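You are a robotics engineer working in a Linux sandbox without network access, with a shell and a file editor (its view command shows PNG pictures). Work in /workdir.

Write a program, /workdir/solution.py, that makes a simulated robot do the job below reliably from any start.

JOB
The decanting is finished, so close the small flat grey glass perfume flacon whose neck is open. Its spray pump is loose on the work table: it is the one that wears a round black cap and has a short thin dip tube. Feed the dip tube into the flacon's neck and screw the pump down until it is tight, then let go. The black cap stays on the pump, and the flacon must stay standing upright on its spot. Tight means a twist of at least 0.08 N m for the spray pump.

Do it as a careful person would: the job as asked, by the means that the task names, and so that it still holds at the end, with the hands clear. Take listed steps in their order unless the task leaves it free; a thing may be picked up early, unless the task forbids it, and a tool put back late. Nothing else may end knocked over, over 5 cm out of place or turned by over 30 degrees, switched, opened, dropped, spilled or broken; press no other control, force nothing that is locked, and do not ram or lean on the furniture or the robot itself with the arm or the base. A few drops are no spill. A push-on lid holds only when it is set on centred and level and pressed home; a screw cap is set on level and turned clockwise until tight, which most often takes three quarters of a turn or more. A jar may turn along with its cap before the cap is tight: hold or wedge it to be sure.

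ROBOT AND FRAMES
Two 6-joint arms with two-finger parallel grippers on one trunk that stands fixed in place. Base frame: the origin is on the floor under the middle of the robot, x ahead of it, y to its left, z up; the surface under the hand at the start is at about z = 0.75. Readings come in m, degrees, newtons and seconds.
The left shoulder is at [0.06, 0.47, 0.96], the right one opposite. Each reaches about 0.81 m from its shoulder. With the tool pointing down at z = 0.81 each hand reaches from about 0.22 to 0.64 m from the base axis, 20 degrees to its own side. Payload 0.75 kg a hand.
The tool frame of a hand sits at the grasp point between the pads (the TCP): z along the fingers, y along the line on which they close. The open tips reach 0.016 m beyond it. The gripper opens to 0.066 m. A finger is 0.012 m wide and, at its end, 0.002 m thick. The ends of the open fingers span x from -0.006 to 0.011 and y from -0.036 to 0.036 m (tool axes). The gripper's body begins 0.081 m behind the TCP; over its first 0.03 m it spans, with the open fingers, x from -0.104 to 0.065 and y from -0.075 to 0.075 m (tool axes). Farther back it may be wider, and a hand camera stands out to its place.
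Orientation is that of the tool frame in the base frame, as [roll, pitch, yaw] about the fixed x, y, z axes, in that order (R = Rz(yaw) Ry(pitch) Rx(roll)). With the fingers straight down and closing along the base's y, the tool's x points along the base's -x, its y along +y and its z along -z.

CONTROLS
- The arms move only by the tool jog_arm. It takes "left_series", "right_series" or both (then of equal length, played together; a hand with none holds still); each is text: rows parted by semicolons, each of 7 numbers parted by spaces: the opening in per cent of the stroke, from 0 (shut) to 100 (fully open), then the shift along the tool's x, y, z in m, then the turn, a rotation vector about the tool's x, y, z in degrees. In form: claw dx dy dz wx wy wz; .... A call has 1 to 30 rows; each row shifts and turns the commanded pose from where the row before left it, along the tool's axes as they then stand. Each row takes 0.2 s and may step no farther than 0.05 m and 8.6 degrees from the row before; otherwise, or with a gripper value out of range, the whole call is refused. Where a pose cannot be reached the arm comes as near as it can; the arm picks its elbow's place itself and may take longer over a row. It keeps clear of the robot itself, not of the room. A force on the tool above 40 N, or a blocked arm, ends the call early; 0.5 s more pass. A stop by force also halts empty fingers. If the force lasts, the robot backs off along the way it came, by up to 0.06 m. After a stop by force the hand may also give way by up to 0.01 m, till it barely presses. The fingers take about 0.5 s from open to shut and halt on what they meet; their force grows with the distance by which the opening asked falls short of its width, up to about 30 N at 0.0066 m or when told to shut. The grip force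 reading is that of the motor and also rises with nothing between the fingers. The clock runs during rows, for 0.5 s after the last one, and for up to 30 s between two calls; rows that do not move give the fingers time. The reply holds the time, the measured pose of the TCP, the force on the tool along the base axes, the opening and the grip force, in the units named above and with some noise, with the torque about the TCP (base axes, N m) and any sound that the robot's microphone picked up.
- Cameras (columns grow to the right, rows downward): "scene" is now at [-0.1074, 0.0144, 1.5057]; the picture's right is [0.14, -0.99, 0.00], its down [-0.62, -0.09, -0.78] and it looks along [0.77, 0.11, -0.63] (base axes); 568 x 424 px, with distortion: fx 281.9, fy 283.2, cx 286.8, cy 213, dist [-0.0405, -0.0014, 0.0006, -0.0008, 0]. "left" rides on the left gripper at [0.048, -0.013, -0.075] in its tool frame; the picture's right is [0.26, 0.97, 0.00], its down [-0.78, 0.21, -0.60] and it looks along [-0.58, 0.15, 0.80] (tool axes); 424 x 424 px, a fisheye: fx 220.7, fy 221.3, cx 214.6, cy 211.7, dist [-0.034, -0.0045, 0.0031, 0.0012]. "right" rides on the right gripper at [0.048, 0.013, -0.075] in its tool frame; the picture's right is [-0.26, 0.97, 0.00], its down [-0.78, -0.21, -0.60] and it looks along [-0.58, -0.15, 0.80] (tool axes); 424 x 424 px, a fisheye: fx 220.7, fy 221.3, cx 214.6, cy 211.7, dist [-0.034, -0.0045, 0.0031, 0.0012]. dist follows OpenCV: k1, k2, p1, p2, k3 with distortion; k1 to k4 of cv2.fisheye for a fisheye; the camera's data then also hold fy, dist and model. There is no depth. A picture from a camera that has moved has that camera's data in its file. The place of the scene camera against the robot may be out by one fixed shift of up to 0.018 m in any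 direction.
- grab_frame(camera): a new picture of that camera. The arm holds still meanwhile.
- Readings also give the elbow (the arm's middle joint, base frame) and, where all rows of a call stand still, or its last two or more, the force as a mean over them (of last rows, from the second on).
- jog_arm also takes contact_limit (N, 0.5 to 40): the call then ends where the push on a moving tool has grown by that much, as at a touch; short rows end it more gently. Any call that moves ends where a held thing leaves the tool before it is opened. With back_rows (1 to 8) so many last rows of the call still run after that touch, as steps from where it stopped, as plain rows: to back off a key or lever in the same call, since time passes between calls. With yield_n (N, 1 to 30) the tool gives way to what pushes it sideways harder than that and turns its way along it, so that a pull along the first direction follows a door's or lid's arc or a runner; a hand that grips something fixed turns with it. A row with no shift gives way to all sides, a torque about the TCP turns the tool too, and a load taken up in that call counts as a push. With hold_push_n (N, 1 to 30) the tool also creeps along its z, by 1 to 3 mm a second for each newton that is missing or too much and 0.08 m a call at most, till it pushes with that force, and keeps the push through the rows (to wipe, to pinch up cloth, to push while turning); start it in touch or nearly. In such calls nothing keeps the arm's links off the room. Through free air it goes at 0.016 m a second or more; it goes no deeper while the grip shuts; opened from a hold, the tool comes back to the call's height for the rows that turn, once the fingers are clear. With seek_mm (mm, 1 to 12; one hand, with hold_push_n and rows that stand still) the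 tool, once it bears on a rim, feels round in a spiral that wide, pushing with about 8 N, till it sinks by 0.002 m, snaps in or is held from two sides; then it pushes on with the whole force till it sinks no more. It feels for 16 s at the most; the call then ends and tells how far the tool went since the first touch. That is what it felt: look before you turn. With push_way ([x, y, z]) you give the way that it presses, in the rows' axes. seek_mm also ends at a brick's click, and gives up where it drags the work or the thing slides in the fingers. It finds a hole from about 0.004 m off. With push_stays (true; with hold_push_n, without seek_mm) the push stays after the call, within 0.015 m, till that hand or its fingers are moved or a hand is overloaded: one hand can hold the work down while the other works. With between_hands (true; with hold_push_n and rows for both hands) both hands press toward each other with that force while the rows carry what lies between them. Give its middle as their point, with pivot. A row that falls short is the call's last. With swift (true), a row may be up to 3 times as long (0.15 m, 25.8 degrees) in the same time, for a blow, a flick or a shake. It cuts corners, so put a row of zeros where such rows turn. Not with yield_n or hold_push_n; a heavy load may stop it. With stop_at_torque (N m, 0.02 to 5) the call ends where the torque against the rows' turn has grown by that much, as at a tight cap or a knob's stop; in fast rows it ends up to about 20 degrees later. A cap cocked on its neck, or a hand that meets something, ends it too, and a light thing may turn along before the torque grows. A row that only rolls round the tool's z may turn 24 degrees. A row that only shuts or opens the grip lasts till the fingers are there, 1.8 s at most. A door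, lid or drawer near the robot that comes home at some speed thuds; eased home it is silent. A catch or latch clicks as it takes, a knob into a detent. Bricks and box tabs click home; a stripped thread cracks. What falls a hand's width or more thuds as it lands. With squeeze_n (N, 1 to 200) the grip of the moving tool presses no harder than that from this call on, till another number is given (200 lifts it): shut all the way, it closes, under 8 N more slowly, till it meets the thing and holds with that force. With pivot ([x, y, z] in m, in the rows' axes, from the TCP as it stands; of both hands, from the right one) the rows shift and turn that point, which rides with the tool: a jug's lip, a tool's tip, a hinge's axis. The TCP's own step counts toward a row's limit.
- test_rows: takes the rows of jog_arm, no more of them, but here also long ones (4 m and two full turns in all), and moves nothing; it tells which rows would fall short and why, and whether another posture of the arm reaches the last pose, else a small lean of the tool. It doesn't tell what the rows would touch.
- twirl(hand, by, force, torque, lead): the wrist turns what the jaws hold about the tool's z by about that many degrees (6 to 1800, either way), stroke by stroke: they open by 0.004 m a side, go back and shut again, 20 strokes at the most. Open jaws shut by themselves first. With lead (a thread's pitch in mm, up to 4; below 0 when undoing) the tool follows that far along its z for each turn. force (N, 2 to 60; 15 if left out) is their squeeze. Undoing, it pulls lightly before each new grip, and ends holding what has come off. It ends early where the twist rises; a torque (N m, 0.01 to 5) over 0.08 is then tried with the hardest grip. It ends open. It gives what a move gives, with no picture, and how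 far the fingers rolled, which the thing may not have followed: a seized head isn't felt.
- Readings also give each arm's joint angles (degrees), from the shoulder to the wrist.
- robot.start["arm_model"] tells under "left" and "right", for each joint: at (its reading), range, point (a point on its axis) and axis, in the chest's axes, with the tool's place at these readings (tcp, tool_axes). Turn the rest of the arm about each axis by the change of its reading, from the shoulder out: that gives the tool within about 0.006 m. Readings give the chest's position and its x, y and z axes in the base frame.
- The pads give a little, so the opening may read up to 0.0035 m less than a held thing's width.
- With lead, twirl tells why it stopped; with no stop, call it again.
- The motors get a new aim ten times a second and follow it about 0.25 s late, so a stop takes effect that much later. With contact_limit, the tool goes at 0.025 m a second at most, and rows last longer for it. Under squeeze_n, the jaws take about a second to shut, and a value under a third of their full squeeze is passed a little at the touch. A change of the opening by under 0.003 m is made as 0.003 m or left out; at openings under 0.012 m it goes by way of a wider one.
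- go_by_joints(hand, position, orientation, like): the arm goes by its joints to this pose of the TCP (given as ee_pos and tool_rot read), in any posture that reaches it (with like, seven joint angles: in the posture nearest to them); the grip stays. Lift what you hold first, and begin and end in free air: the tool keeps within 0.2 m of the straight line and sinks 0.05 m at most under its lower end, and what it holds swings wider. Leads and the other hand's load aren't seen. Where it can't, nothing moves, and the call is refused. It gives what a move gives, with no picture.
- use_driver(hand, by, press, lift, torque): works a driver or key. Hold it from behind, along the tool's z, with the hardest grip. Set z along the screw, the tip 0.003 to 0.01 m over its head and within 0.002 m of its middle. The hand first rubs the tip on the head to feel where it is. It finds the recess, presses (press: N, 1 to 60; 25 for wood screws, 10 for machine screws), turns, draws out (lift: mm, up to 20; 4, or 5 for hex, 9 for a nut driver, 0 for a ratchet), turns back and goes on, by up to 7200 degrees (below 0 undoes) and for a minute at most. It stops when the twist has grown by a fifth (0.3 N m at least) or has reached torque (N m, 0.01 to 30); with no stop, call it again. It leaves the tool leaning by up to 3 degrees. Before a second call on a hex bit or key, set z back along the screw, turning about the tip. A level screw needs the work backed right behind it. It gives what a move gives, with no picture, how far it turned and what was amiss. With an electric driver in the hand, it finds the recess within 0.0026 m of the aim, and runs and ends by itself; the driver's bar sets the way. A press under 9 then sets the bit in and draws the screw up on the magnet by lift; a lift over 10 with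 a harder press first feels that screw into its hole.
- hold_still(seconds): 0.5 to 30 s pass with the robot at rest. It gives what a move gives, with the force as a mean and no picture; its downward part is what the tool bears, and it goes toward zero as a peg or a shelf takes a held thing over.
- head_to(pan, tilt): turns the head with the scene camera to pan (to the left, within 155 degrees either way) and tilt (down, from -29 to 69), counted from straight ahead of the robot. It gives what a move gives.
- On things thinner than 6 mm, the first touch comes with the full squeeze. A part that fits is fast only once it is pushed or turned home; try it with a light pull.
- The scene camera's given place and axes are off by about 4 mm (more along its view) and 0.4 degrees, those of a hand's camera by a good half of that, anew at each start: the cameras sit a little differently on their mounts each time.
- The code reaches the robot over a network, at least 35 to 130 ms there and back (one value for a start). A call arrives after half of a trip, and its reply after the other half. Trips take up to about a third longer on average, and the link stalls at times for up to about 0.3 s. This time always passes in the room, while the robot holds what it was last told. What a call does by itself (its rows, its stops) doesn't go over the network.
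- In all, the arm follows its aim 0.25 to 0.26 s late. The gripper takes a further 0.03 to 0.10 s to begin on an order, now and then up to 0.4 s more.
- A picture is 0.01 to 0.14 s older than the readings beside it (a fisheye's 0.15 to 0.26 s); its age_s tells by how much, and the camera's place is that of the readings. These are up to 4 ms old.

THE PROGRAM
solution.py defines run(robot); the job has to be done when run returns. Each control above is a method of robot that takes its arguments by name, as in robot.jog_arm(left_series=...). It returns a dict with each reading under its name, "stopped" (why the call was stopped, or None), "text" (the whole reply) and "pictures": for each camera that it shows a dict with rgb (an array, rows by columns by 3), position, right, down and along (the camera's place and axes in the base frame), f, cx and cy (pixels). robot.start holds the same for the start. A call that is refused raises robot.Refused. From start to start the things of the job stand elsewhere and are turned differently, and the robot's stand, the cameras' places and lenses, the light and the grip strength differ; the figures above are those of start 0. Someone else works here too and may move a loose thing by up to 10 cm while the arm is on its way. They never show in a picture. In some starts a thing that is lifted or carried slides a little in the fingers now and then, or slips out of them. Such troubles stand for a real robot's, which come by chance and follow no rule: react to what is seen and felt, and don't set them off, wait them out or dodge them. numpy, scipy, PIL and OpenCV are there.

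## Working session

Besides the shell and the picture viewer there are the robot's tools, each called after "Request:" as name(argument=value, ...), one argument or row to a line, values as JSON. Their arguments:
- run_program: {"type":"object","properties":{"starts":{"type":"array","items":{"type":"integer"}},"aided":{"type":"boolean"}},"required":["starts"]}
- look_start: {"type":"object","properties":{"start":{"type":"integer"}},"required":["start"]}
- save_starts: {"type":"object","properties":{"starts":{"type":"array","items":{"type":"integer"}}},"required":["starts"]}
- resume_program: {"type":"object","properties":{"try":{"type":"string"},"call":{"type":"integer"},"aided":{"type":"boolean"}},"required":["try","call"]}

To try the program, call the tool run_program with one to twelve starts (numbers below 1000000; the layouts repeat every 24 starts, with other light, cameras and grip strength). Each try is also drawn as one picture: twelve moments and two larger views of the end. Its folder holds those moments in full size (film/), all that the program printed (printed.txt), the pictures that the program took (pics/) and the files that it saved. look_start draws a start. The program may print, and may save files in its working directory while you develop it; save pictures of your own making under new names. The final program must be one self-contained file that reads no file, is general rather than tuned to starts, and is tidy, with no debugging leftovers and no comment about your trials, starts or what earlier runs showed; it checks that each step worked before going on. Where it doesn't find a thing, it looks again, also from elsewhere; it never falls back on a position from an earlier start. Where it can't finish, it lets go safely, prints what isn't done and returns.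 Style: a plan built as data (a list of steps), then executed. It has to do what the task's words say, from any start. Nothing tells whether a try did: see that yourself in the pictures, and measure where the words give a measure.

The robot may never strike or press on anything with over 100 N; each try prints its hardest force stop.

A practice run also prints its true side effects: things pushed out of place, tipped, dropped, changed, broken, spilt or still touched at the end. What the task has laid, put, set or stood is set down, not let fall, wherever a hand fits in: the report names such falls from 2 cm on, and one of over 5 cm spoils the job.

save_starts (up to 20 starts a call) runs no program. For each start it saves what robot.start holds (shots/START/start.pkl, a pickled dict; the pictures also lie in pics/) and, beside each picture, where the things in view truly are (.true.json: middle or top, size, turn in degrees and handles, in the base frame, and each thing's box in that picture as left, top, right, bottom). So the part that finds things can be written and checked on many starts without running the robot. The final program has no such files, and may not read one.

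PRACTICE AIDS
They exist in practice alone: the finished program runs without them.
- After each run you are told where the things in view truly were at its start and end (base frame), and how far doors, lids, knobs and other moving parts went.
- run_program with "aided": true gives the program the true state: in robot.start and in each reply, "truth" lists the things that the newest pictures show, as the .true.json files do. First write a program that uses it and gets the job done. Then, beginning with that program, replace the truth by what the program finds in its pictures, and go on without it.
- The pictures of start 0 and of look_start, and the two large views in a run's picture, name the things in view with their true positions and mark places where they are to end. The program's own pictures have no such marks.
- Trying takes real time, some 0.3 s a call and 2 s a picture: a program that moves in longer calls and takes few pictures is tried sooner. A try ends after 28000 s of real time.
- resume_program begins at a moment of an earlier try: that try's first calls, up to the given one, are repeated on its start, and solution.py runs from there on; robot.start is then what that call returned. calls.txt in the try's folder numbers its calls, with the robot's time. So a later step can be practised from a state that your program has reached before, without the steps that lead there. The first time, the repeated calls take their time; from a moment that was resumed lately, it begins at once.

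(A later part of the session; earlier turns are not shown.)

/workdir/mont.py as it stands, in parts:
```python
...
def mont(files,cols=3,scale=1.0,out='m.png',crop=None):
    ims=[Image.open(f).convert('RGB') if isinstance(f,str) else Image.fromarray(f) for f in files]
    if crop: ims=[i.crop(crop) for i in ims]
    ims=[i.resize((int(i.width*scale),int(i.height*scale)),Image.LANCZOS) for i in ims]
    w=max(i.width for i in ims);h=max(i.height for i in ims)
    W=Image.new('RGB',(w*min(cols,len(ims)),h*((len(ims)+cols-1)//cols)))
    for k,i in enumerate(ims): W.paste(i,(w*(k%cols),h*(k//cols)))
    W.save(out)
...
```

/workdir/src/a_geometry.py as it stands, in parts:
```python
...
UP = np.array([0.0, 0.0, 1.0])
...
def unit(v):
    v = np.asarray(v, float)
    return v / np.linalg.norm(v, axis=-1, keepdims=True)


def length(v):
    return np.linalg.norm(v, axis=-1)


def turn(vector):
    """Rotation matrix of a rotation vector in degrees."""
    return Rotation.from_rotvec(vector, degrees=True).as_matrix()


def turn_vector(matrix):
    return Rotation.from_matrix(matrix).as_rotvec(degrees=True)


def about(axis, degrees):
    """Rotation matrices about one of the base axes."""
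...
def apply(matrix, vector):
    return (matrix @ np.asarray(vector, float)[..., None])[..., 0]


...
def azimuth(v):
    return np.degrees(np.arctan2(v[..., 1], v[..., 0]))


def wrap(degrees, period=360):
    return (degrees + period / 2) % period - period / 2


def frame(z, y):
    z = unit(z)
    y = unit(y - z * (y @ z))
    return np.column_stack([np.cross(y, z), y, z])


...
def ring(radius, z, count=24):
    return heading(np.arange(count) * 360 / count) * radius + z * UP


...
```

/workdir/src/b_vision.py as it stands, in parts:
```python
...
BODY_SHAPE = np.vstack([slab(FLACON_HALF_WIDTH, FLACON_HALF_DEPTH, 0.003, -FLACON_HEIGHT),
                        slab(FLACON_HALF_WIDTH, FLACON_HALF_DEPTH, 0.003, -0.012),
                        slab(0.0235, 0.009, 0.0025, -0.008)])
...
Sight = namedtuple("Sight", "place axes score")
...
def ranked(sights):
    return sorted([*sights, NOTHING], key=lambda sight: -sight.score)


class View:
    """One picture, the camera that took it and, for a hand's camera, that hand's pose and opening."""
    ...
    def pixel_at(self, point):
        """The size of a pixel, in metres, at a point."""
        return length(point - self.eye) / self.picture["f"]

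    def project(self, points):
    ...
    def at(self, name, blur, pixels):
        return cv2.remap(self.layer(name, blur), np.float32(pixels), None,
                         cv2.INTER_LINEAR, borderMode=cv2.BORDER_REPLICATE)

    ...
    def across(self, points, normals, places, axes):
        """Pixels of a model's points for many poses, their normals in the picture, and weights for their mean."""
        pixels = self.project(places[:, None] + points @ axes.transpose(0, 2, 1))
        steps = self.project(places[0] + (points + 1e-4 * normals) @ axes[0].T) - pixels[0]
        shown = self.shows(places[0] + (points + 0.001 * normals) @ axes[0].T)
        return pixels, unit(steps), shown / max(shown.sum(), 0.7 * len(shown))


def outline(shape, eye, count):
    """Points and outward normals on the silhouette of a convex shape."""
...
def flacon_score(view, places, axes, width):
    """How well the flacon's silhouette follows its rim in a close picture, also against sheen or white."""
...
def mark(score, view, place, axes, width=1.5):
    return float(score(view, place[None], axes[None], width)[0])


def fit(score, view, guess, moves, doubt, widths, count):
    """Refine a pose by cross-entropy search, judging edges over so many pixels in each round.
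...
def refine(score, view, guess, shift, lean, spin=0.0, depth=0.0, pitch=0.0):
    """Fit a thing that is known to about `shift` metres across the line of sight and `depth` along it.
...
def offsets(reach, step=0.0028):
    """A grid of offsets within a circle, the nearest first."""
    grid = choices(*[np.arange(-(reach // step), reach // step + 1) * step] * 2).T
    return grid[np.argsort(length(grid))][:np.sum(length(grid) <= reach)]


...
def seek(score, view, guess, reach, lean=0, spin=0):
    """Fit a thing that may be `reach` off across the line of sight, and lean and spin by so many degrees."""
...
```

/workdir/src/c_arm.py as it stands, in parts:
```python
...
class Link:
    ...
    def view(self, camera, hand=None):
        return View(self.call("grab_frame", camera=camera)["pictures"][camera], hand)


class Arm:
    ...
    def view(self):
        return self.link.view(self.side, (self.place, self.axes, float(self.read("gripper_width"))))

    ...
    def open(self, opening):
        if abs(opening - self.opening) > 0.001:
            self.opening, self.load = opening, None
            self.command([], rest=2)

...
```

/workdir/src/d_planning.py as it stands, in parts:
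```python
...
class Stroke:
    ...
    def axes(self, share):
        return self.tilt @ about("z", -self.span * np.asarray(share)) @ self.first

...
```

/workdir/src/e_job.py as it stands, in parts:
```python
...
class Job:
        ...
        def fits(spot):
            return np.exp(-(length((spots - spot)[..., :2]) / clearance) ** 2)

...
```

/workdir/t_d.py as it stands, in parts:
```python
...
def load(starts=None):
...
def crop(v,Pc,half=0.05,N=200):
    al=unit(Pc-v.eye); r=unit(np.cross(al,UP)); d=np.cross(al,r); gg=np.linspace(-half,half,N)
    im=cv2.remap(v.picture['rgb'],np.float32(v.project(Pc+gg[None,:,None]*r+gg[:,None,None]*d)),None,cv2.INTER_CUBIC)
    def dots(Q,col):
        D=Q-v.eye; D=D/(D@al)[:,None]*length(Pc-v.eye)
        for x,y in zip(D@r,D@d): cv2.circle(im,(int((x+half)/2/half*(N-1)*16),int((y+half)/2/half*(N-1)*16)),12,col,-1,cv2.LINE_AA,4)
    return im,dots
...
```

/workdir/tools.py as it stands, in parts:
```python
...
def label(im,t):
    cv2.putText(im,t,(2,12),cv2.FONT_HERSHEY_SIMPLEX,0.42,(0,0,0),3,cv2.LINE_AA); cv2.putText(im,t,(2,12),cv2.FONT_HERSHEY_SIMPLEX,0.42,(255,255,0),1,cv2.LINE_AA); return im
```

View /workdir/m.png

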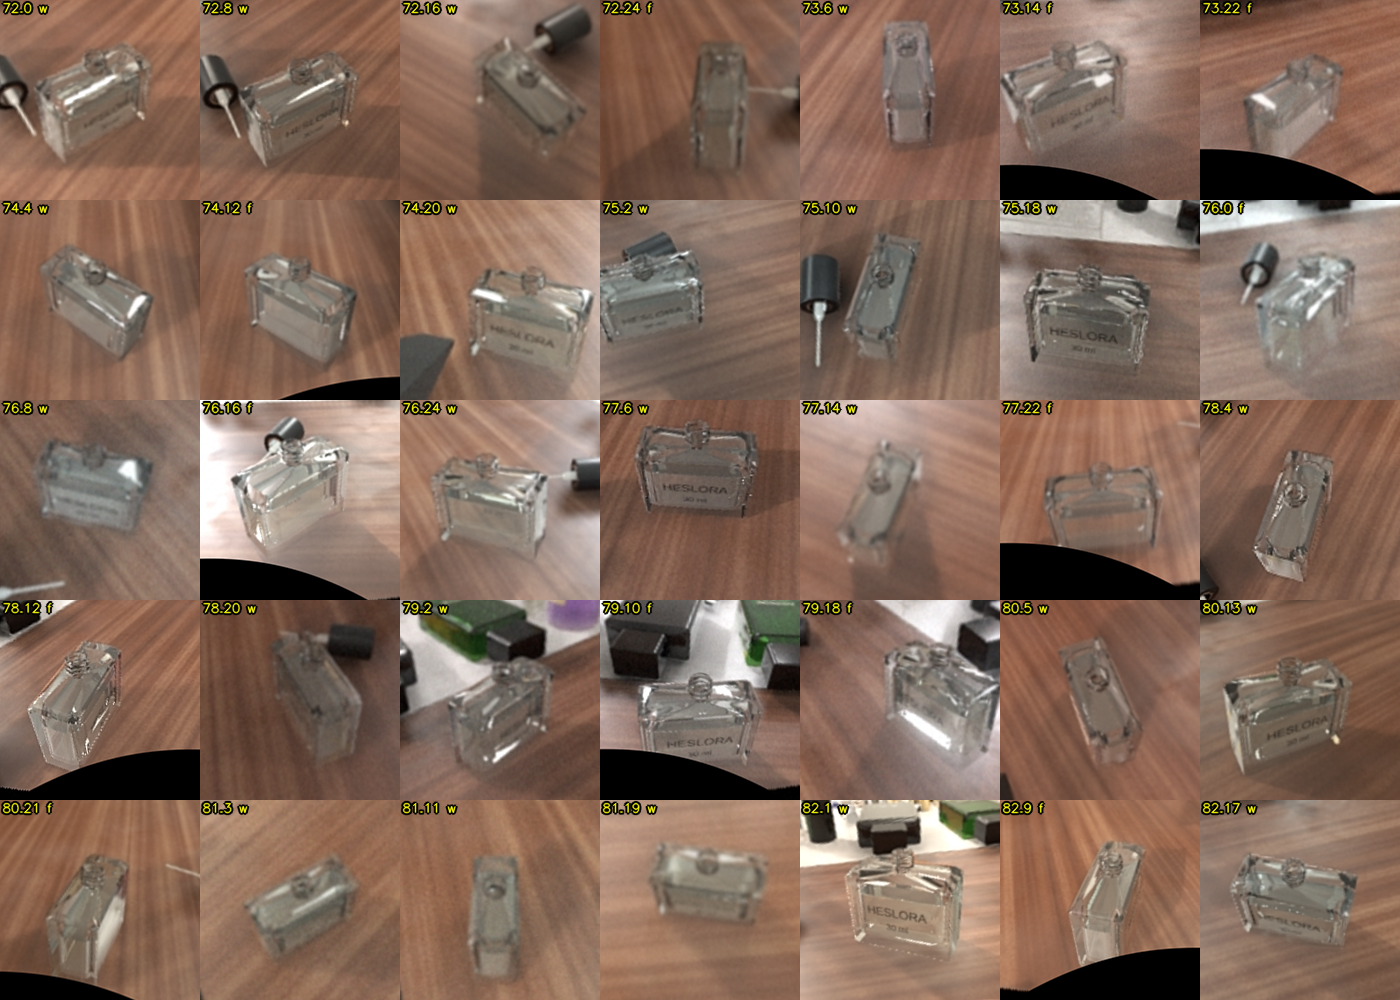

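```bash
cd /workdir && python - <<'E'
from t_d import *
D=load()
print(sum('box' in p['F'] for p in D), len(D))
print(D[0]['things'][:3])
print(D[5]['things'][:3])
L,P=pickle.load(open('runs/030_start55/log.pkl','rb'))
for n in list(P)[3:6]: print(n,P[n].get('boxes'),P[n].keys())
E
ls runs/031_start72 runs/031_start72/pics | head -30; cat runs/031_start72/pics/$(ls runs/031_start72/pics | grep true | head -1) | head -50
```

```text
0 307
[{'name': 'small perfume flacon', 'centre': [0.462, -0.038, 0.776], 'size': [0.054, 0.023, 0.052], 'yaw': -108.0, 'tilt': 0, 'foot_top_z': [0.75, 0.802]}, {'name': 'spray pump', 'centre': [0.501, -0.02, 0.76], 'size': [0.013, 0.013, 0.044], 'yaw': -114.0, 'tilt': 90, 'foot_top_z': [0.752, 0.769]}, {'name': 'round flacon cap', 'centre': [0.524, -0.03, 0.76], 'size': [0.022, 0.022, 0.028], 'yaw': -114.0, 'tilt': 90, 'foot_top_z': [0.747, 0.774]}]
[{'name': 'small perfume flacon', 'centre': [0.462, -0.038, 0.776], 'size': [0.054, 0.023, 0.052], 'yaw': -108.0, 'tilt': 0, 'foot_top_z': [0.75, 0.802]}, {'name': 'spray pump', 'centre': [0.501, -0.02, 0.76], 'size': [0.013, 0.013, 0.044], 'yaw': -114.0, 'tilt': 90, 'foot_top_z': [0.752, 0.769]}, {'name': 'round flacon cap', 'centre': [0.524, -0.03, 0.76], 'size': [0.022, 0.022, 0.028], 'yaw': -114.0, 'tilt': 90, 'foot_top_z': [0.747, 0.774]}]
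9 {'F': None, 'P': None, 'C': None} dict_keys(['position', 'right', 'down', 'along', 'f', 'cx', 'cy', 'fy', 'dist', 'model', 'age_s', 'rgb', 'n', 'cam', 'truth', 'boxes', 'hand'])
11 {'F': None, 'C': None, 'P': None} dict_keys(['position', 'right', 'down', 'along', 'f', 'cx', 'cy', 'fy', 'dist', 'model', 'age_s', 'rgb', 'n', 'cam', 'truth', 'boxes', 'hand'])
16 {'F': None, 'C': None, 'P': None} dict_keys(['position', 'right', 'down', 'along', 'f', 'cx', 'cy', 'fy', 'dist', 'model', 'age_s', 'rgb', 'n', 'cam', 'truth', 'boxes', 'hand'])
runs/031_start72:
calls.txt
film
film.png
pics
printed.txt
solution.py
views.pkl

runs/031_start72/pics:
000_left.json
000_left.png
000_right.json
000_right.png
000_scene.json
000_scene.png
005_scene.json
005_scene.png
009_left.json
009_left.png
012_left.json
012_left.png
014_left.json
014_left.png
016_left.json
016_left.png
019_left.json
019_left.png
022_left.json
022_left.pngcat: runs/031_start72/pics/: Is a directory
```

```bash
cd /workdir && cat > t_d1.py <<'E'
from t_d import *
import time
from multiprocessing import Pool
D=load()
def one(k):
    p=D[k]; v=View(p,p['hand']); F=p['F']
    g=Sight(np.array(F['centre'])+0.026*UP,about('z',F['yaw']),0)
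    s=seek(flacon_score,v,g,0.035)
    s=refine(flacon_score,v,s,0.003,2,spin=3,depth=0.005,pitch=2)
    return tuple(s)
if __name__=='__main__':
    t=time.time()
    with Pool(2) as P: R=P.map(one,range(len(D)))
    print(time.time()-t); pickle.dump(dict(zip([p['id'] for p in D],R)),open('fit0.pkl','wb'))
E
cat > t_dv.py <<'E'
"t_dv.py fits.pkl from to | ids"
from t_d import *
import sys
def show(D,R,ids,N=200,cols=7,half=0.042,out='m.png'):
    ims=[]; by={p['id']:p for p in D}
    for i in ids:
        p=by[i]; v=View(p,p['hand']); s=Sight(*R[i])
        im,dots=crop(v,s.place-0.022*UP,half,N); im[:]=np.uint8(255*(im/255.)**0.8)
        dots(s.place+outline(BODY_SHAPE,(v.eye-s.place)@s.axes,28)[0]@s.axes.T,(0,255,0)); dots(s.place+ring(0.00525,0,6)@s.axes.T,(255,0,0))
        ims.append(label(im,'%d.%d%s %.2f'%(*p['id'],p['kind'][0],s.score)))
    mont(ims,cols,1,out)
if __name__=='__main__':
    D=load(); R=pickle.load(open(sys.argv[1],'rb'))
    ids=[p['id'] for p in D][int(sys.argv[2]):int(sys.argv[3])] if '.' not in sys.argv[2] else [tuple(map(int,a.split('.'))) for a in sys.argv[2:]]
    show(D,R,ids)
E
OMP_NUM_THREADS=1 OPENBLAS_NUM_THREADS=1 python t_d1.py && python t_dv.py fit0.pkl 0 42
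```

```text
23.059866666793823
```

View /workdir/m.png

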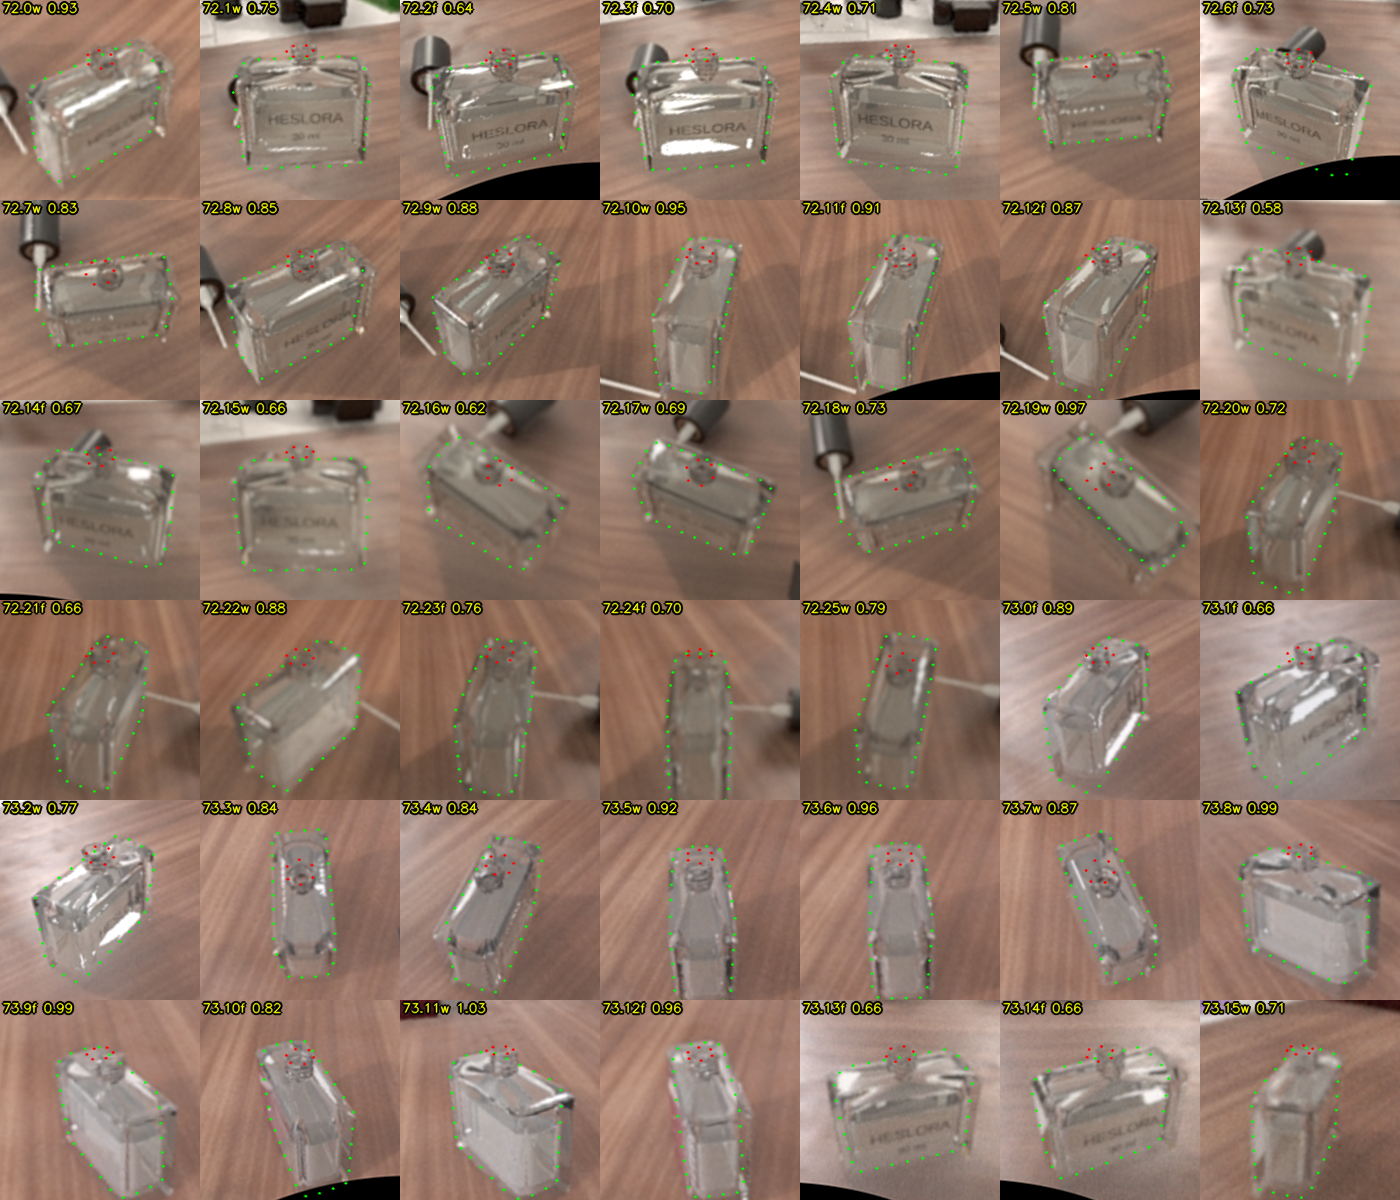

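```bash
cd /workdir && cat > t_dn.py <<'E'
"t_dn.py fits.pkl from to step : zoomed necks"
from t_d import *
import sys
def necks(D,R,ids,N=140,cols=10,half=0.016,draw=True):
    ims=[]; by={p['id']:p for p in D}
    for i in ids:
        p=by[i]; v=View(p,p['hand']); s=Sight(*R[i])
        im,dots=crop(v,s.place-0.003*UP,half,N); g=im.astype(float); lo,hi=np.percentile(g,[0.5,97]); im[:]=np.clip((g-lo)/(hi-lo)*220+20,0,255)
        if draw: dots(s.place+ring(0.00525,0,8)@s.axes.T,(255,0,0)); dots(s.place+np.array([[0,0,0.]]),(0,255,0))
        ims.append(label(im,'%d.%d%s e%d'%(*p['id'],p['kind'][0],np.degrees(np.arcsin(-unit(s.place-v.eye)[2])))))
    mont(ims,cols,1)
if __name__=='__main__':
    D=load(); R=pickle.load(open(sys.argv[1],'rb'))
    ids=[p['id'] for p in D][int(sys.argv[2]):int(sys.argv[3]):int(sys.argv[4])]
    necks(D,R,ids,draw=len(sys.argv)<6)
E
python t_dn.py fit0.pkl 0 307 4 x
```

```text
(no output)
```

View /workdir/m.png

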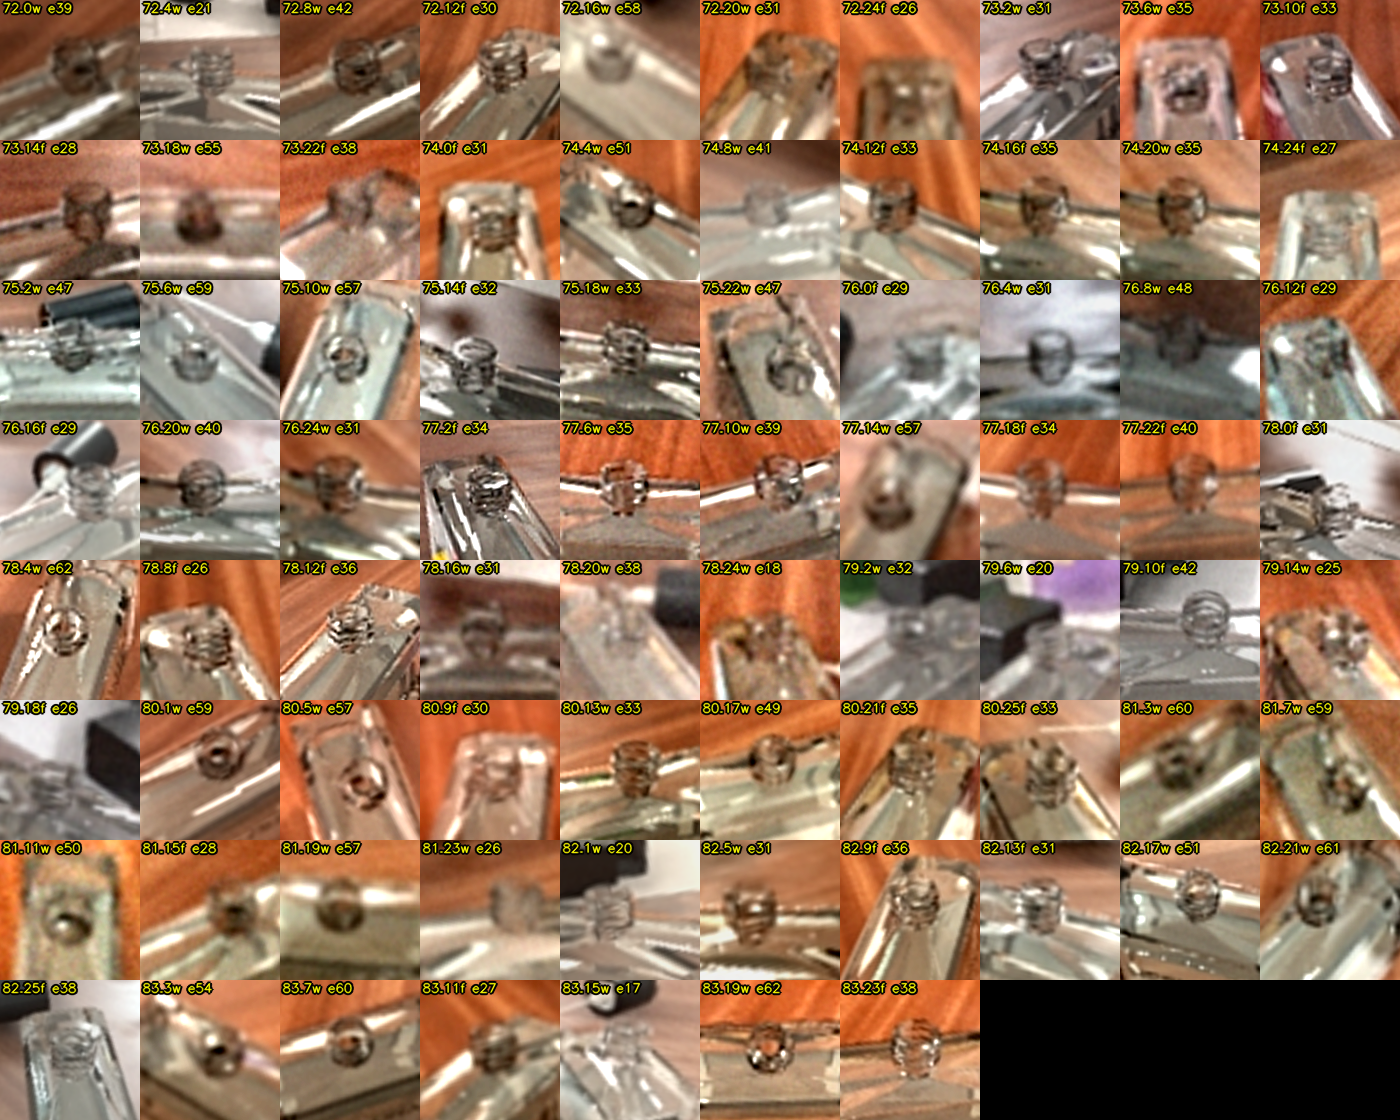

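```bash
cd /workdir && cat > t_d2.py <<'E'
from t_d import *
import time
from multiprocessing import Pool
D=load(); R0=pickle.load(open('fit0.pkl','rb'))
NECK_SHAPE=np.vstack([ring(0.0048,0),ring(0.0048,-0.0075)])
def neck_score(view,places,axes,width):
    eye=(view.eye-places[0])@axes[0]
    pixels,normals,weights=view.across(*outline(NECK_SHAPE,eye,40),places,axes)
    outer,inner=(view.at('light',0.6*width,pixels+normals*s*width) for s in (1,-0.7))
    return np.tanh((outer-inner)/0.15)@weights
def both(view,places,axes,width): return flacon_score(view,places,axes,width)+0.7*neck_score(view,places,axes,width)
def one(k):
    p=D[k]; v=View(p,p['hand']); s=Sight(*R0[p['id']]); F=p['F']
    s=s._replace(axes=about('z',azimuth(s.axes[:,0])))
    basis=frame(s.place-v.eye,UP); O=offsets(0.009,0.0006)@basis.T[:2]
    m=neck_score(v,s.place+O,np.broadcast_to(s.axes,(len(O),3,3)),1.5)
    c=[]
    for _ in range(3):
        j=np.argmax(m); c.append(s._replace(place=s.place+O[j])); m[length(O-O[j])<0.003]=-9
    out=ranked(refine(both,v,x,0.001,2.5,spin=4,depth=0.008,pitch=3) for x in c)[0]
    return tuple(out._replace(score=mark(neck_score,v,*out[:2])))
if __name__=='__main__':
    t=time.time()
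    with Pool(2) as P: R=P.map(one,range(len(D)))
    print(time.time()-t); pickle.dump(dict(zip([p['id'] for p in D],R)),open('fit1.pkl','wb'))
    print(np.percentile([r[2] for r in R],[1,5,25,50,75]))
E
export OMP_NUM_THREADS=1 OPENBLAS_NUM_THREADS=1; python t_d2.py && python t_dn.py fit1.pkl 0 307 4
```

```text
24.537786722183228
[0.2301 0.3013 0.4655 0.5541 0.6886]
```

View /workdir/m.png

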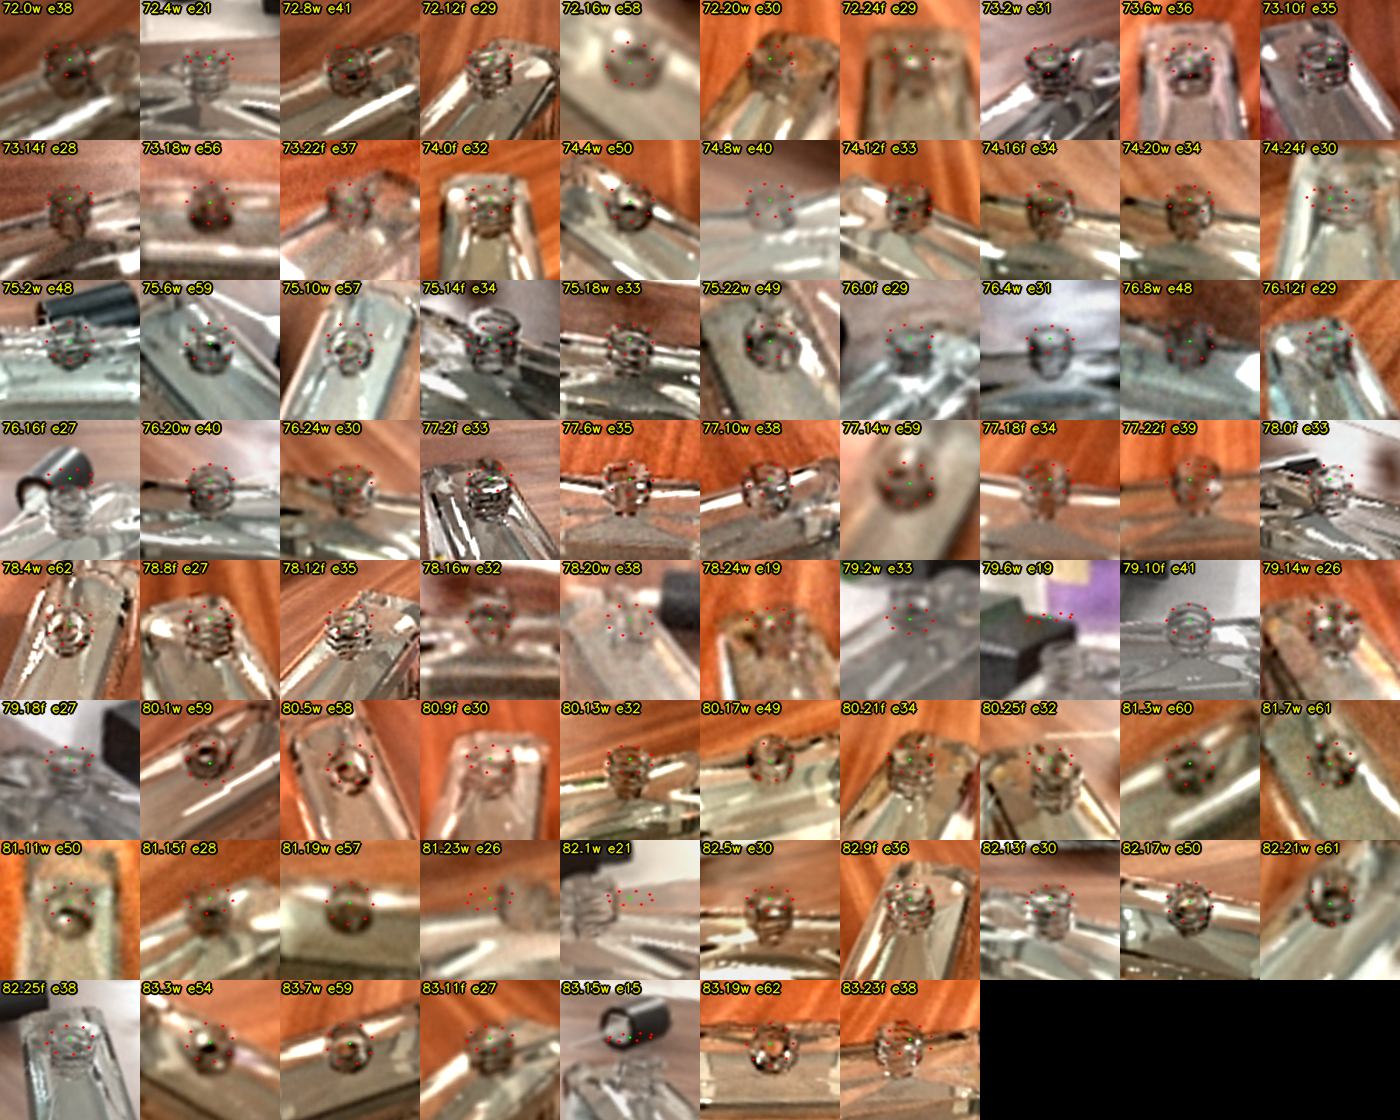

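```bash
cd /workdir && python t_dv.py fit1.pkl 130 172
```

```text
(no output)
```

View /workdir/m.png

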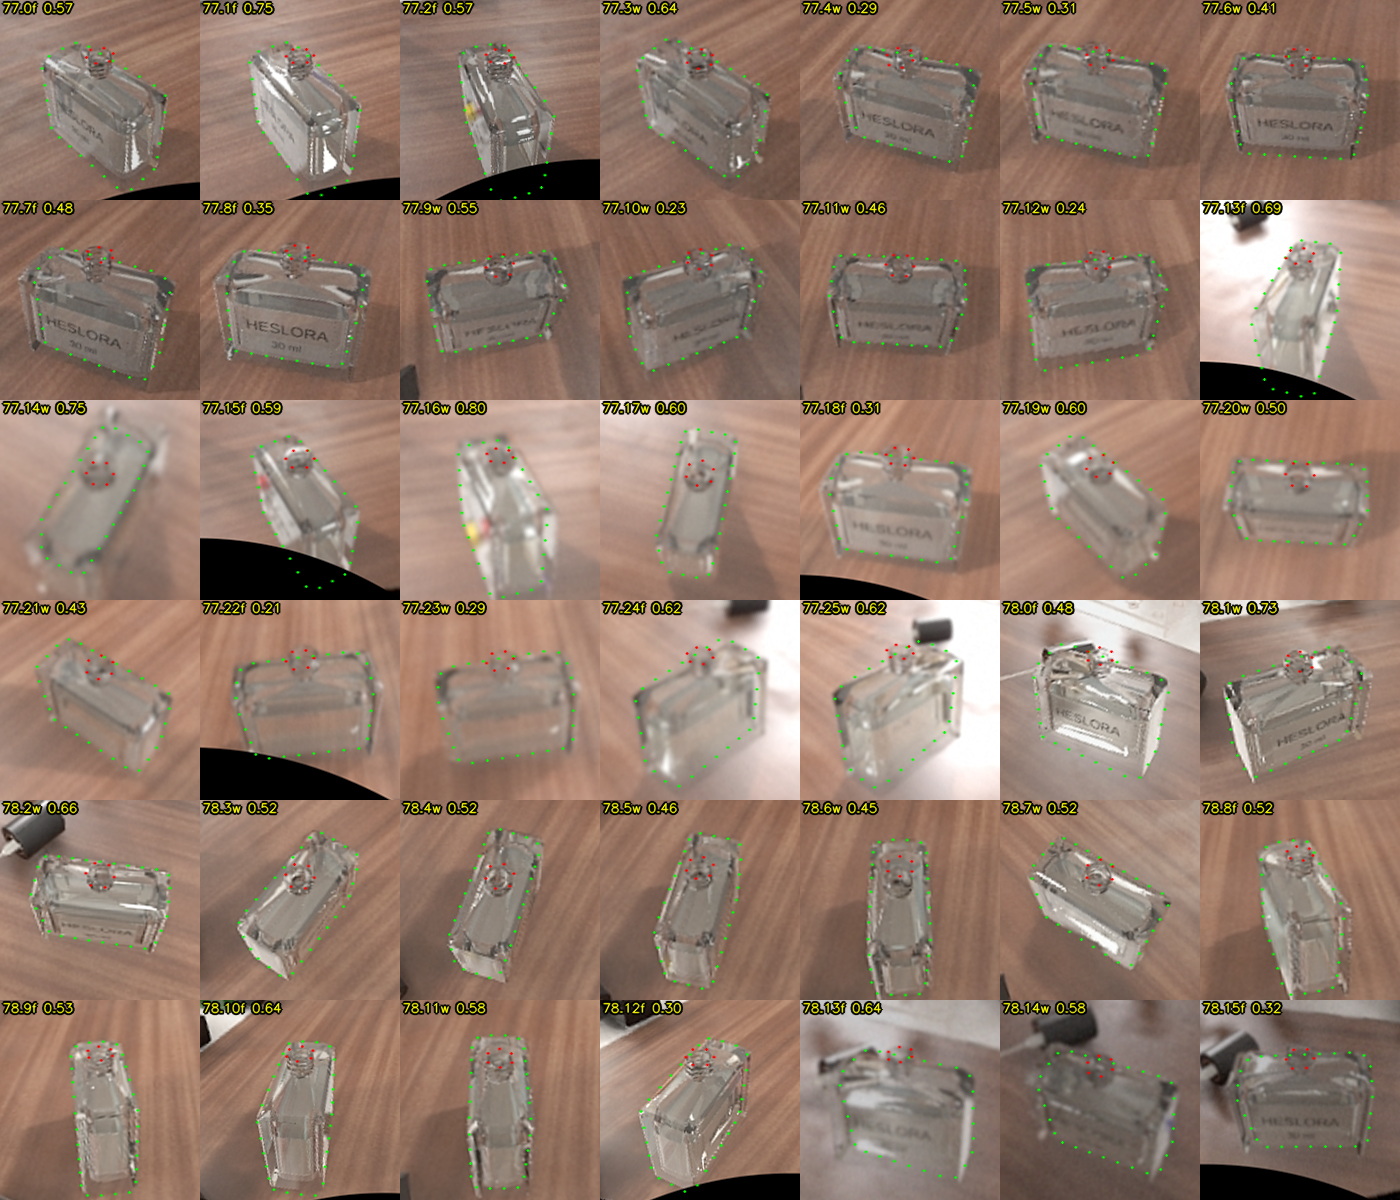

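```bash
cd /workdir && cat > t_de.py <<'E'
from t_d import *
import sys
def stats(D,R,Rn=None,tag=''):
    X=[]
    for p in D:
        s=Sight(*R[p['id']]); eye=np.array(p['position']); m=np.array(p['F']['centre'])+0.026*UP
        b=frame(s.place-eye,UP); row=[(length(s.place-eye)-length(m-eye))*1e3,wrap(azimuth(s.axes[:,0])-p['F']['yaw'],180),np.degrees(s.axes[:,2]@b[:,0]),length(m-eye)*1e3,np.degrees(np.arcsin(-b[2,2]))]
        if Rn: d=unit(Rn[p['id']][0]-eye)*length(m-eye); row+= [d@b[:,0]*1e3,d@b[:,1]*1e3]
        X.append(row)
    X=np.array(X); q=lambda x:'%5.1f ±%4.1f'%(np.median(x),np.subtract(*np.percentile(x,[84,16]))/2)
    out='%-14s depth %s yaw %s lean %s'%(tag,q(X[:,0]),q(X[:,1]),q(X[:,2]))
    if Rn: out+=' | across 50/80/95%% %s up %s %s'%(np.percentile(np.abs(X[:,5]),[50,80,95]).round(1),q(X[:,6]),np.percentile(np.abs(X[:,6]),[80,95]).round(1))
    print(out); return X
if __name__=='__main__':
    D=load(); Rn=pickle.load(open('fit1.pkl','rb'))
    for f in sys.argv[1:]:
        X=stats(D,pickle.load(open(f,'rb')),Rn,f)
    print(np.percentile(X[:,3],[5,50,95]))
    for s in range(72,84):
        for c in ('left','right'):
            k=[p['id'][0]==s and p['cam']==c for p in D]; print(s,c[0],X[k,0].round(0).astype(int))
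E
python t_de.py fit0.pkl fit1.pkl
```

```text
fit0.pkl       depth   5.3 ± 8.6 yaw   1.0 ± 3.6 lean   0.6 ± 3.3 | across 50/80/95% [1.2 3.  4.7] up   0.4 ± 1.9 [2.5 4.8]
fit1.pkl       depth   4.0 ± 9.7 yaw   1.2 ± 3.5 lean   0.4 ± 3.2 | across 50/80/95% [0. 0. 0.] up   0.0 ± 0.0 [0. 0.]
[113.0032 135.7036 167.9628]
72 l [12 17  4 -3 11  2 20  3 -1 -1 10 21 -1]
72 r [ -4   1   5  64   0  -6  35 -10  -1 -10   2  14  -7]
73 l [13 -3  2  0 52  2 14  4 21 20 16 18 14]
73 r [ 9 -8 -7  5  9  6 13  4 72 10 29 27 19]
74 l [ 5 11 14 16  4  6 12 22 17 10 11 14  5]
74 r [  0  -4  -4  -3  -5  -2  -4  -8  -4   5 -11  35  -2]
75 l [  1  11   6   8  29   4   9  10 -10   5   4  -2  -5]
75 r [-19  18 -10   3 -13  -9  -1  36  -5  37  -8   9  32]
76 l [ 3 76  9 37 -7 -4 -4 -2  3 11  6 -3  0]
76 r [ 0  7  2  3 69  1  3  1  7 19  3  0  3]
77 l [-7 -8 -5  2  5  5  2 11 11 -8 -4 -7 -5]
77 r [-8 61 -5 17  0  7 -2  5  2 12 10  5  0]
78 l [ 6 11  2 -1  0 -4  6 -9  8 -5 -6 -1 -1]
78 r [14 15  8 10 12 -5  0 -5 -1 20 -8 13 16]
79 l [67 43 21 16 14  3  7 15]
79 r [-2 -3 -6 -5 13 27 13 11 36  3 -3 -9 -3]
80 l [ 7  7  2 13 -2 -4 -2 13 53 11 -2  8 12]
80 r [-11   2   5   5   0   0   3   9  -1  -2   0  18   9]
81 l [ 8 22 10 17 20 17  9 13  7 27 16 15  6]
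81 r [-1  6  1  0 -2 12  6  2  4 -2 21  1 16]
82 l [ 8 35  2 13 -8  2 15  0 -1  6  1 -1 11]
82 r [  0   0 -10  -9  -4  -3  -5   0  30   5   8   1  -1]
83 l [ 2 -1  2  8  7  2 52 -1  4  1 -1 -1 16]
83 r [ 5  0  2 -7  2  3  3 12  7 17 11 15  5]
```

```bash
cd /workdir && cat > t_l.py <<'E'
from t_d import *
from t_de import stats
import time,sys
from multiprocessing import Pool
from scipy.optimize import minimize
D=load()
NECK_SHAPE=np.vstack([ring(0.0048,0),ring(0.0048,-0.0075)])
OB=np.array([-4.5,-3,-1.75,-0.6,0.6,1.75,3,5,7]); ON=np.array([-3.5,-2,-0.8,0.8,2,3.5])
def profile(view,shape,count,O,places,axes):
    eye=(view.eye-places[0])@axes[0]; pts,nrm=outline(shape,eye,count)
    pixels,normals,w=view.across(pts,nrm,places,axes); px=view.pixel_at(places[0]+shape.mean(0))
    P=np.float32(pixels[:,:,None]+normals[:,None]*(O*0.001/px)[:,None]).reshape(len(places),-1,2)
    g,L,e=(view.at(n,b,P).reshape(len(places),count,-1) for n,b in(('grey',1.0),('light',0.7),('edges',0.6)))
    return 1-g/view.wood_tint,L,e,pts,nrm,w
def feats(view,places,axes,part='bn'):
    out=[]
    if 'b' in part:
        g,L,e,pts,nrm,w=profile(view,BODY_SHAPE,64,OB,places,axes)
        gr=np.maximum(g[...,-2:].mean(-1,keepdims=True),-0.12); Lr=L[...,-2:].mean(-1,keepdims=True)
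        gd=np.tanh((g[...,:-2]-gr)/(0.45*np.maximum(1-gr,0.35)))*np.clip((1.0-gr)/0.2,0,1); ld=np.tanh((L[...,:-2]-Lr)/0.2)
        f=np.concatenate([gd,ld,np.abs(ld),np.tanh(e/0.05),np.tanh(np.abs(np.diff(L,axis=-1))/0.12),np.tanh(np.abs(np.diff(g,axis=-1))/0.2)],-1)
        base=pts[:,2]<-0.0515; top=pts[:,2]>-0.0125
        out+=[np.einsum('npf,p->nf',f,np.float32(w*c)) for c in(1,base,top)]
    else: out.append(np.zeros((len(places),3*46)))
    if 'n' in part:
        g,L,e,pts,nrm,w=profile(view,NECK_SHAPE,32,ON,places,axes)
        Lr=L[...,-2:-1]; keep=[0,1,2,3,5]; ld=np.tanh((L[...,keep]-Lr)/0.15)
        f=np.concatenate([ld,np.abs(ld),np.tanh((g[...,keep]-g[...,-2:-1])/0.25),np.tanh(e/0.05),np.tanh(np.abs(np.diff(L,axis=-1))/0.12)],-1)
        out+=[np.einsum('npf,p->nf',f,np.float32(w*c)) for c in(1,nrm[:,2])]
    else: out.append(np.zeros((len(places),2*26)))
    return np.hstack(out)
def neck_score(view,places,axes,width):
    eye=(view.eye-places[0])@axes[0]
    pixels,normals,weights=view.across(*outline(NECK_SHAPE,eye,40),places,axes)
    outer,inner=(view.at('light',0.6*width,pixels+normals*s*width) for s in (1,-0.7))
    return np.tanh((outer-inner)/0.15)@weights
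def truth(p): return Sight(np.array(p['F']['centre'])+0.026*UP,about('z',p['F']['yaw']),0)
def prior(score,v,p,sd,wt):
    "depth, view-direction and roll priors from the truth"
    t=truth(p); dist=length(t.place-v.eye); dirn=unit(v.eye-t.place)@t.axes
    def f(view,places,axes,width):
        d=np.einsum('ni,nij->nj',unit(v.eye-places),axes); rot=turn_vector(axes@t.axes.T)
        return score(view,places,axes,width)-wt*(((length(places-v.eye)-dist)/sd)**2+(length(d-dirn)/0.06)**2+(length(rot)/5)**2)/2
    return f
def ce(score,v,s,sig,rounds=12,count=200,seed=0):
    a,u,l=frame(s.place-v.eye,UP).T
    moves=block_diag([sig[0]*a,sig[0]*u,sig[1]*l],[sig[2]*l,sig[2]*a,sig[2]*u])
    return fit(score,v,s,moves,[99]*6,[1.5]*rounds,count)
def at_depth(v,p,s):
    t=truth(p); return Sight(v.eye+unit(s.place-v.eye)*length(t.place-v.eye),t.axes,0)
def relabel(a):
    k,W,R=a; p=D[k]; v=View(p,p['hand']); s=Sight(*R)
    base=(lambda vw,P,A,w: flacon_score(vw,P,A,w)+0.7*neck_score(vw,P,A,w)) if W is None else (lambda vw,P,A,w: feats(vw,P,A)@W)
    sc=prior(base,v,p,0.006,0.03 if W is None else 0.6)
    c=[ce(sc,v,x,(0.001,0.004,2.5)) for x in (at_depth(v,p,s),s)]
    if W is not None:
        x=at_depth(v,p,s); O=offsets(0.012,0.0012)@frame(x.place-v.eye,UP).T[:2]
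        m=sc(v,x.place+O,np.broadcast_to(x.axes,(len(O),3,3)),1.5); c.append(ce(sc,v,x._replace(place=x.place+O[np.argmax(m)]),(0.0015,0.004,2.5)))
    return tuple(ranked(x._replace(score=x.score+1e3) for x in c)[0])
def samples(a):
    k,R=a; p=D[k]; v=View(p,p['hand']); s=Sight(*R); rng=np.random.default_rng(k); n=400
    B=frame(s.place-v.eye,UP); sc=rng.choice([0.3,0.6,1,2],n)[:,None]
    sh=(rng.standard_normal((n,3))*sc*[0.002,0.002,0.008])@B.T; ro=rng.standard_normal((n,3))*sc*2.5; sh[0]=ro[0]=0
    piv=np.outer(rng.uniform(-0.04,0,n),UP); A=turn(ro); P=s.place+sh+piv-apply(A,piv); A=A@s.axes
    K=np.vstack([BODY_SHAPE[::2],np.zeros((8,3))]); px=v.project(P[:,None]+K@A.transpose(0,2,1))
    d=np.sqrt((length(px-px[0])**2).mean(1))*v.pixel_at(s.place)*1e3
    return np.float32(feats(v,P,A)),d
def train(S,lam=2e-3,l1=0,mask=None,W0=None):
    X=np.array([s[0]-s[0].mean(0) for s in S]); T=np.array([np.exp(-(s[1]/0.9)**2) for s in S]); T/=T.sum(1,keepdims=True)
    if mask is not None: X=X[...,mask]
    XT=np.einsum('knf,kn->kf',X,T); X2=X.reshape(-1,X.shape[-1])
    def f(w):
        m=(X2@np.float32(w)).reshape(len(X),-1).astype(float); mx=m.max(1,keepdims=True); E=np.exp(m-mx); Z=E.sum(1,keepdims=True)
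        l=np.log(Z[:,0])+mx[:,0]-XT@w; G=np.einsum('knf,kn->kf',X,np.float32(E/Z))-XT
        r=1/(1+np.exp(2*(l-6.5)))   # ignore hopeless labels
        return (-np.logaddexp(0,-2*(l-6.5))/2).mean()+6.5+lam*w@w/2+l1*np.sqrt(w*w+1e-3).sum(), (r[:,None]*G).mean(0)+lam*w+l1*w/np.sqrt(w*w+1e-3)
    r=minimize(f,np.zeros(X.shape[-1]) if W0 is None else W0,jac=True,method='L-BFGS-B',options=dict(maxiter=150)); 
    W=r.x
    if mask is not None: W=np.zeros(len(mask)); W[mask]=r.x
    return W,r.fun
if __name__=='__main__':
    ids=[p['id'] for p in D]; R=pickle.load(open('fit1.pkl','rb')); Rn=dict(R); W=None
    with Pool(2) as P:
        for it in range(4):
            t=time.time(); R=dict(zip(ids,P.map(relabel,[(k,W,R[i]) for k,i in enumerate(ids)]))); stats(D,R,Rn,'labels %d'%it)
            S=P.map(samples,[(k,R[i]) for k,i in enumerate(ids)]); W,l=train(S); print(l,time.time()-t,flush=True)
            pickle.dump({i:(*r[:2],r[2]-1e3) for i,r in R.items()},open('lab.pkl','wb')); pickle.dump((W,S),open('W.pkl','wb'))
    np.set_printoptions(precision=1,linewidth=200)
    for c in range(3):
        w=W[c*46:(c+1)*46]; print('class',c); [print(' ',n,x) for n,x in zip(['gd','ld','|ld|','e','|dL|','|dg|'],np.split(w,[7,14,21,30,38]))]
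    for c in range(2):
        w=W[138+c*26:138+(c+1)*26]; print('neck',c); [print(' ',n,x) for n,x in zip(['ld','|ld|','gd','e','|dL|'],np.split(w,[5,10,15,21]))]
E
export OMP_NUM_THREADS=1 OPENBLAS_NUM_THREADS=1; time python t_l.py
```

```text
labels 0       depth   1.7 ± 5.3 yaw   0.9 ± 2.5 lean   0.5 ± 2.6 | across 50/80/95% [0.1 0.4 1.5] up  -0.2 ± 0.4 [0.8 2.4]
5.022401864710525 14.432976245880127
labels 1       depth   0.4 ± 3.2 yaw   0.9 ± 2.3 lean   0.3 ± 2.1 | across 50/80/95% [0.2 0.6 2.5] up  -0.5 ± 0.7 [1.4 3.1]
4.9905935877500855 45.175676107406616
labels 2       depth   0.0 ± 3.1 yaw   0.9 ± 2.3 lean   0.4 ± 2.0 | across 50/80/95% [0.2 0.7 2.8] up  -0.6 ± 0.7 [1.6 3.3]
4.981281343361259 45.14824843406677
labels 3       depth   0.1 ± 3.1 yaw   1.0 ± 2.3 lean   0.4 ± 2.0 | across 50/80/95% [0.3 0.7 2.8] up  -0.6 ± 0.7 [1.6 3.4]
4.979959780200912 47.29738116264343
class 0
  gd [ 0.4  0.7  1.   0.7 -0.2 -1.2 -1.3]
  ld [ 0.3 -0.3 -0.7 -0.2  0.1  0.1 -0.1]
  |ld| [ 0.1  0.3  0.7  0.5 -0.2 -0.8 -0.7]
  e [ 0.6  0.2  0.1  0.8  0.7 -0.2 -1.  -0.5 -0.1]
  |dL| [ 0.4 -0.   0.3  1.1  0.6 -0.7 -0.9 -0.3]
  |dg| [-0.3 -0.4  0.9  1.9  1.2 -0.2 -1.5 -0.5]
class 1
  gd [ 0.2  0.1  0.  -0.3 -0.5 -0.5 -0.3]
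  ld [-0.1 -0.5 -0.3 -0.2 -0.   0.   0. ]
  |ld| [-0.1  0.   0.2 -0.  -0.1 -0.2 -0.1]
  e [ 0.4 -0.2 -0.2  0.1  0.  -0.2 -0.3 -0.1 -0. ]
  |dL| [ 0.2 -0.3  0.   0.2  0.  -0.3 -0.2 -0.1]
  |dg| [ 0.2  0.1  0.3  0.3 -0.1 -0.3 -0.4 -0.1]
class 2
  gd [ 0.1  0.3  0.5  0.5 -0.  -0.4 -0.5]
  ld [ 0.4  0.1 -0.2  0.  -0.1 -0.2 -0.1]
  |ld| [ 0.2  0.2  0.2  0.1 -0.2 -0.3 -0.2]
  e [ 0.1  0.2  0.2  0.3  0.2 -0.2 -0.3 -0.1 -0. ]
  |dL| [ 0.   0.3  0.1  0.4  0.  -0.3 -0.2 -0.1]
  |dg| [-0.5 -0.3  0.4  1.   0.5 -0.1 -0.5 -0.2]
neck 0
  ld [-0.2 -1.  -2.9  0.1 -1.2]
  |ld| [ 0.1  0.6  1.3  0.2 -0.7]
  gd [ 0.4  0.5  0.   0.2 -0.2]
  e [ 0.2 -0.5  0.4  0.9 -0.3 -0.6]
  |dL| [-0.3 -0.5  1.6  0.2 -0.7]
neck 1
  ld [0.9 0.6 0.6 0.5 0. ]
  |ld| [-0.2 -0.2 -0.3 -0.2  0.2]
  gd [0.1 0.4 0.6 0.2 0. ]
  e [ 0.1  0.2  0.  -0.4 -0.1  0.2]
  |dL| [-0.2  0.2 -0.2 -0.2  0.2]
real	2m32.780s
user	4m57.136s
sys	0m2.233s
```

```bash
cd /workdir && python t_dv.py lab.pkl 143 185
```

```text
(no output)
```

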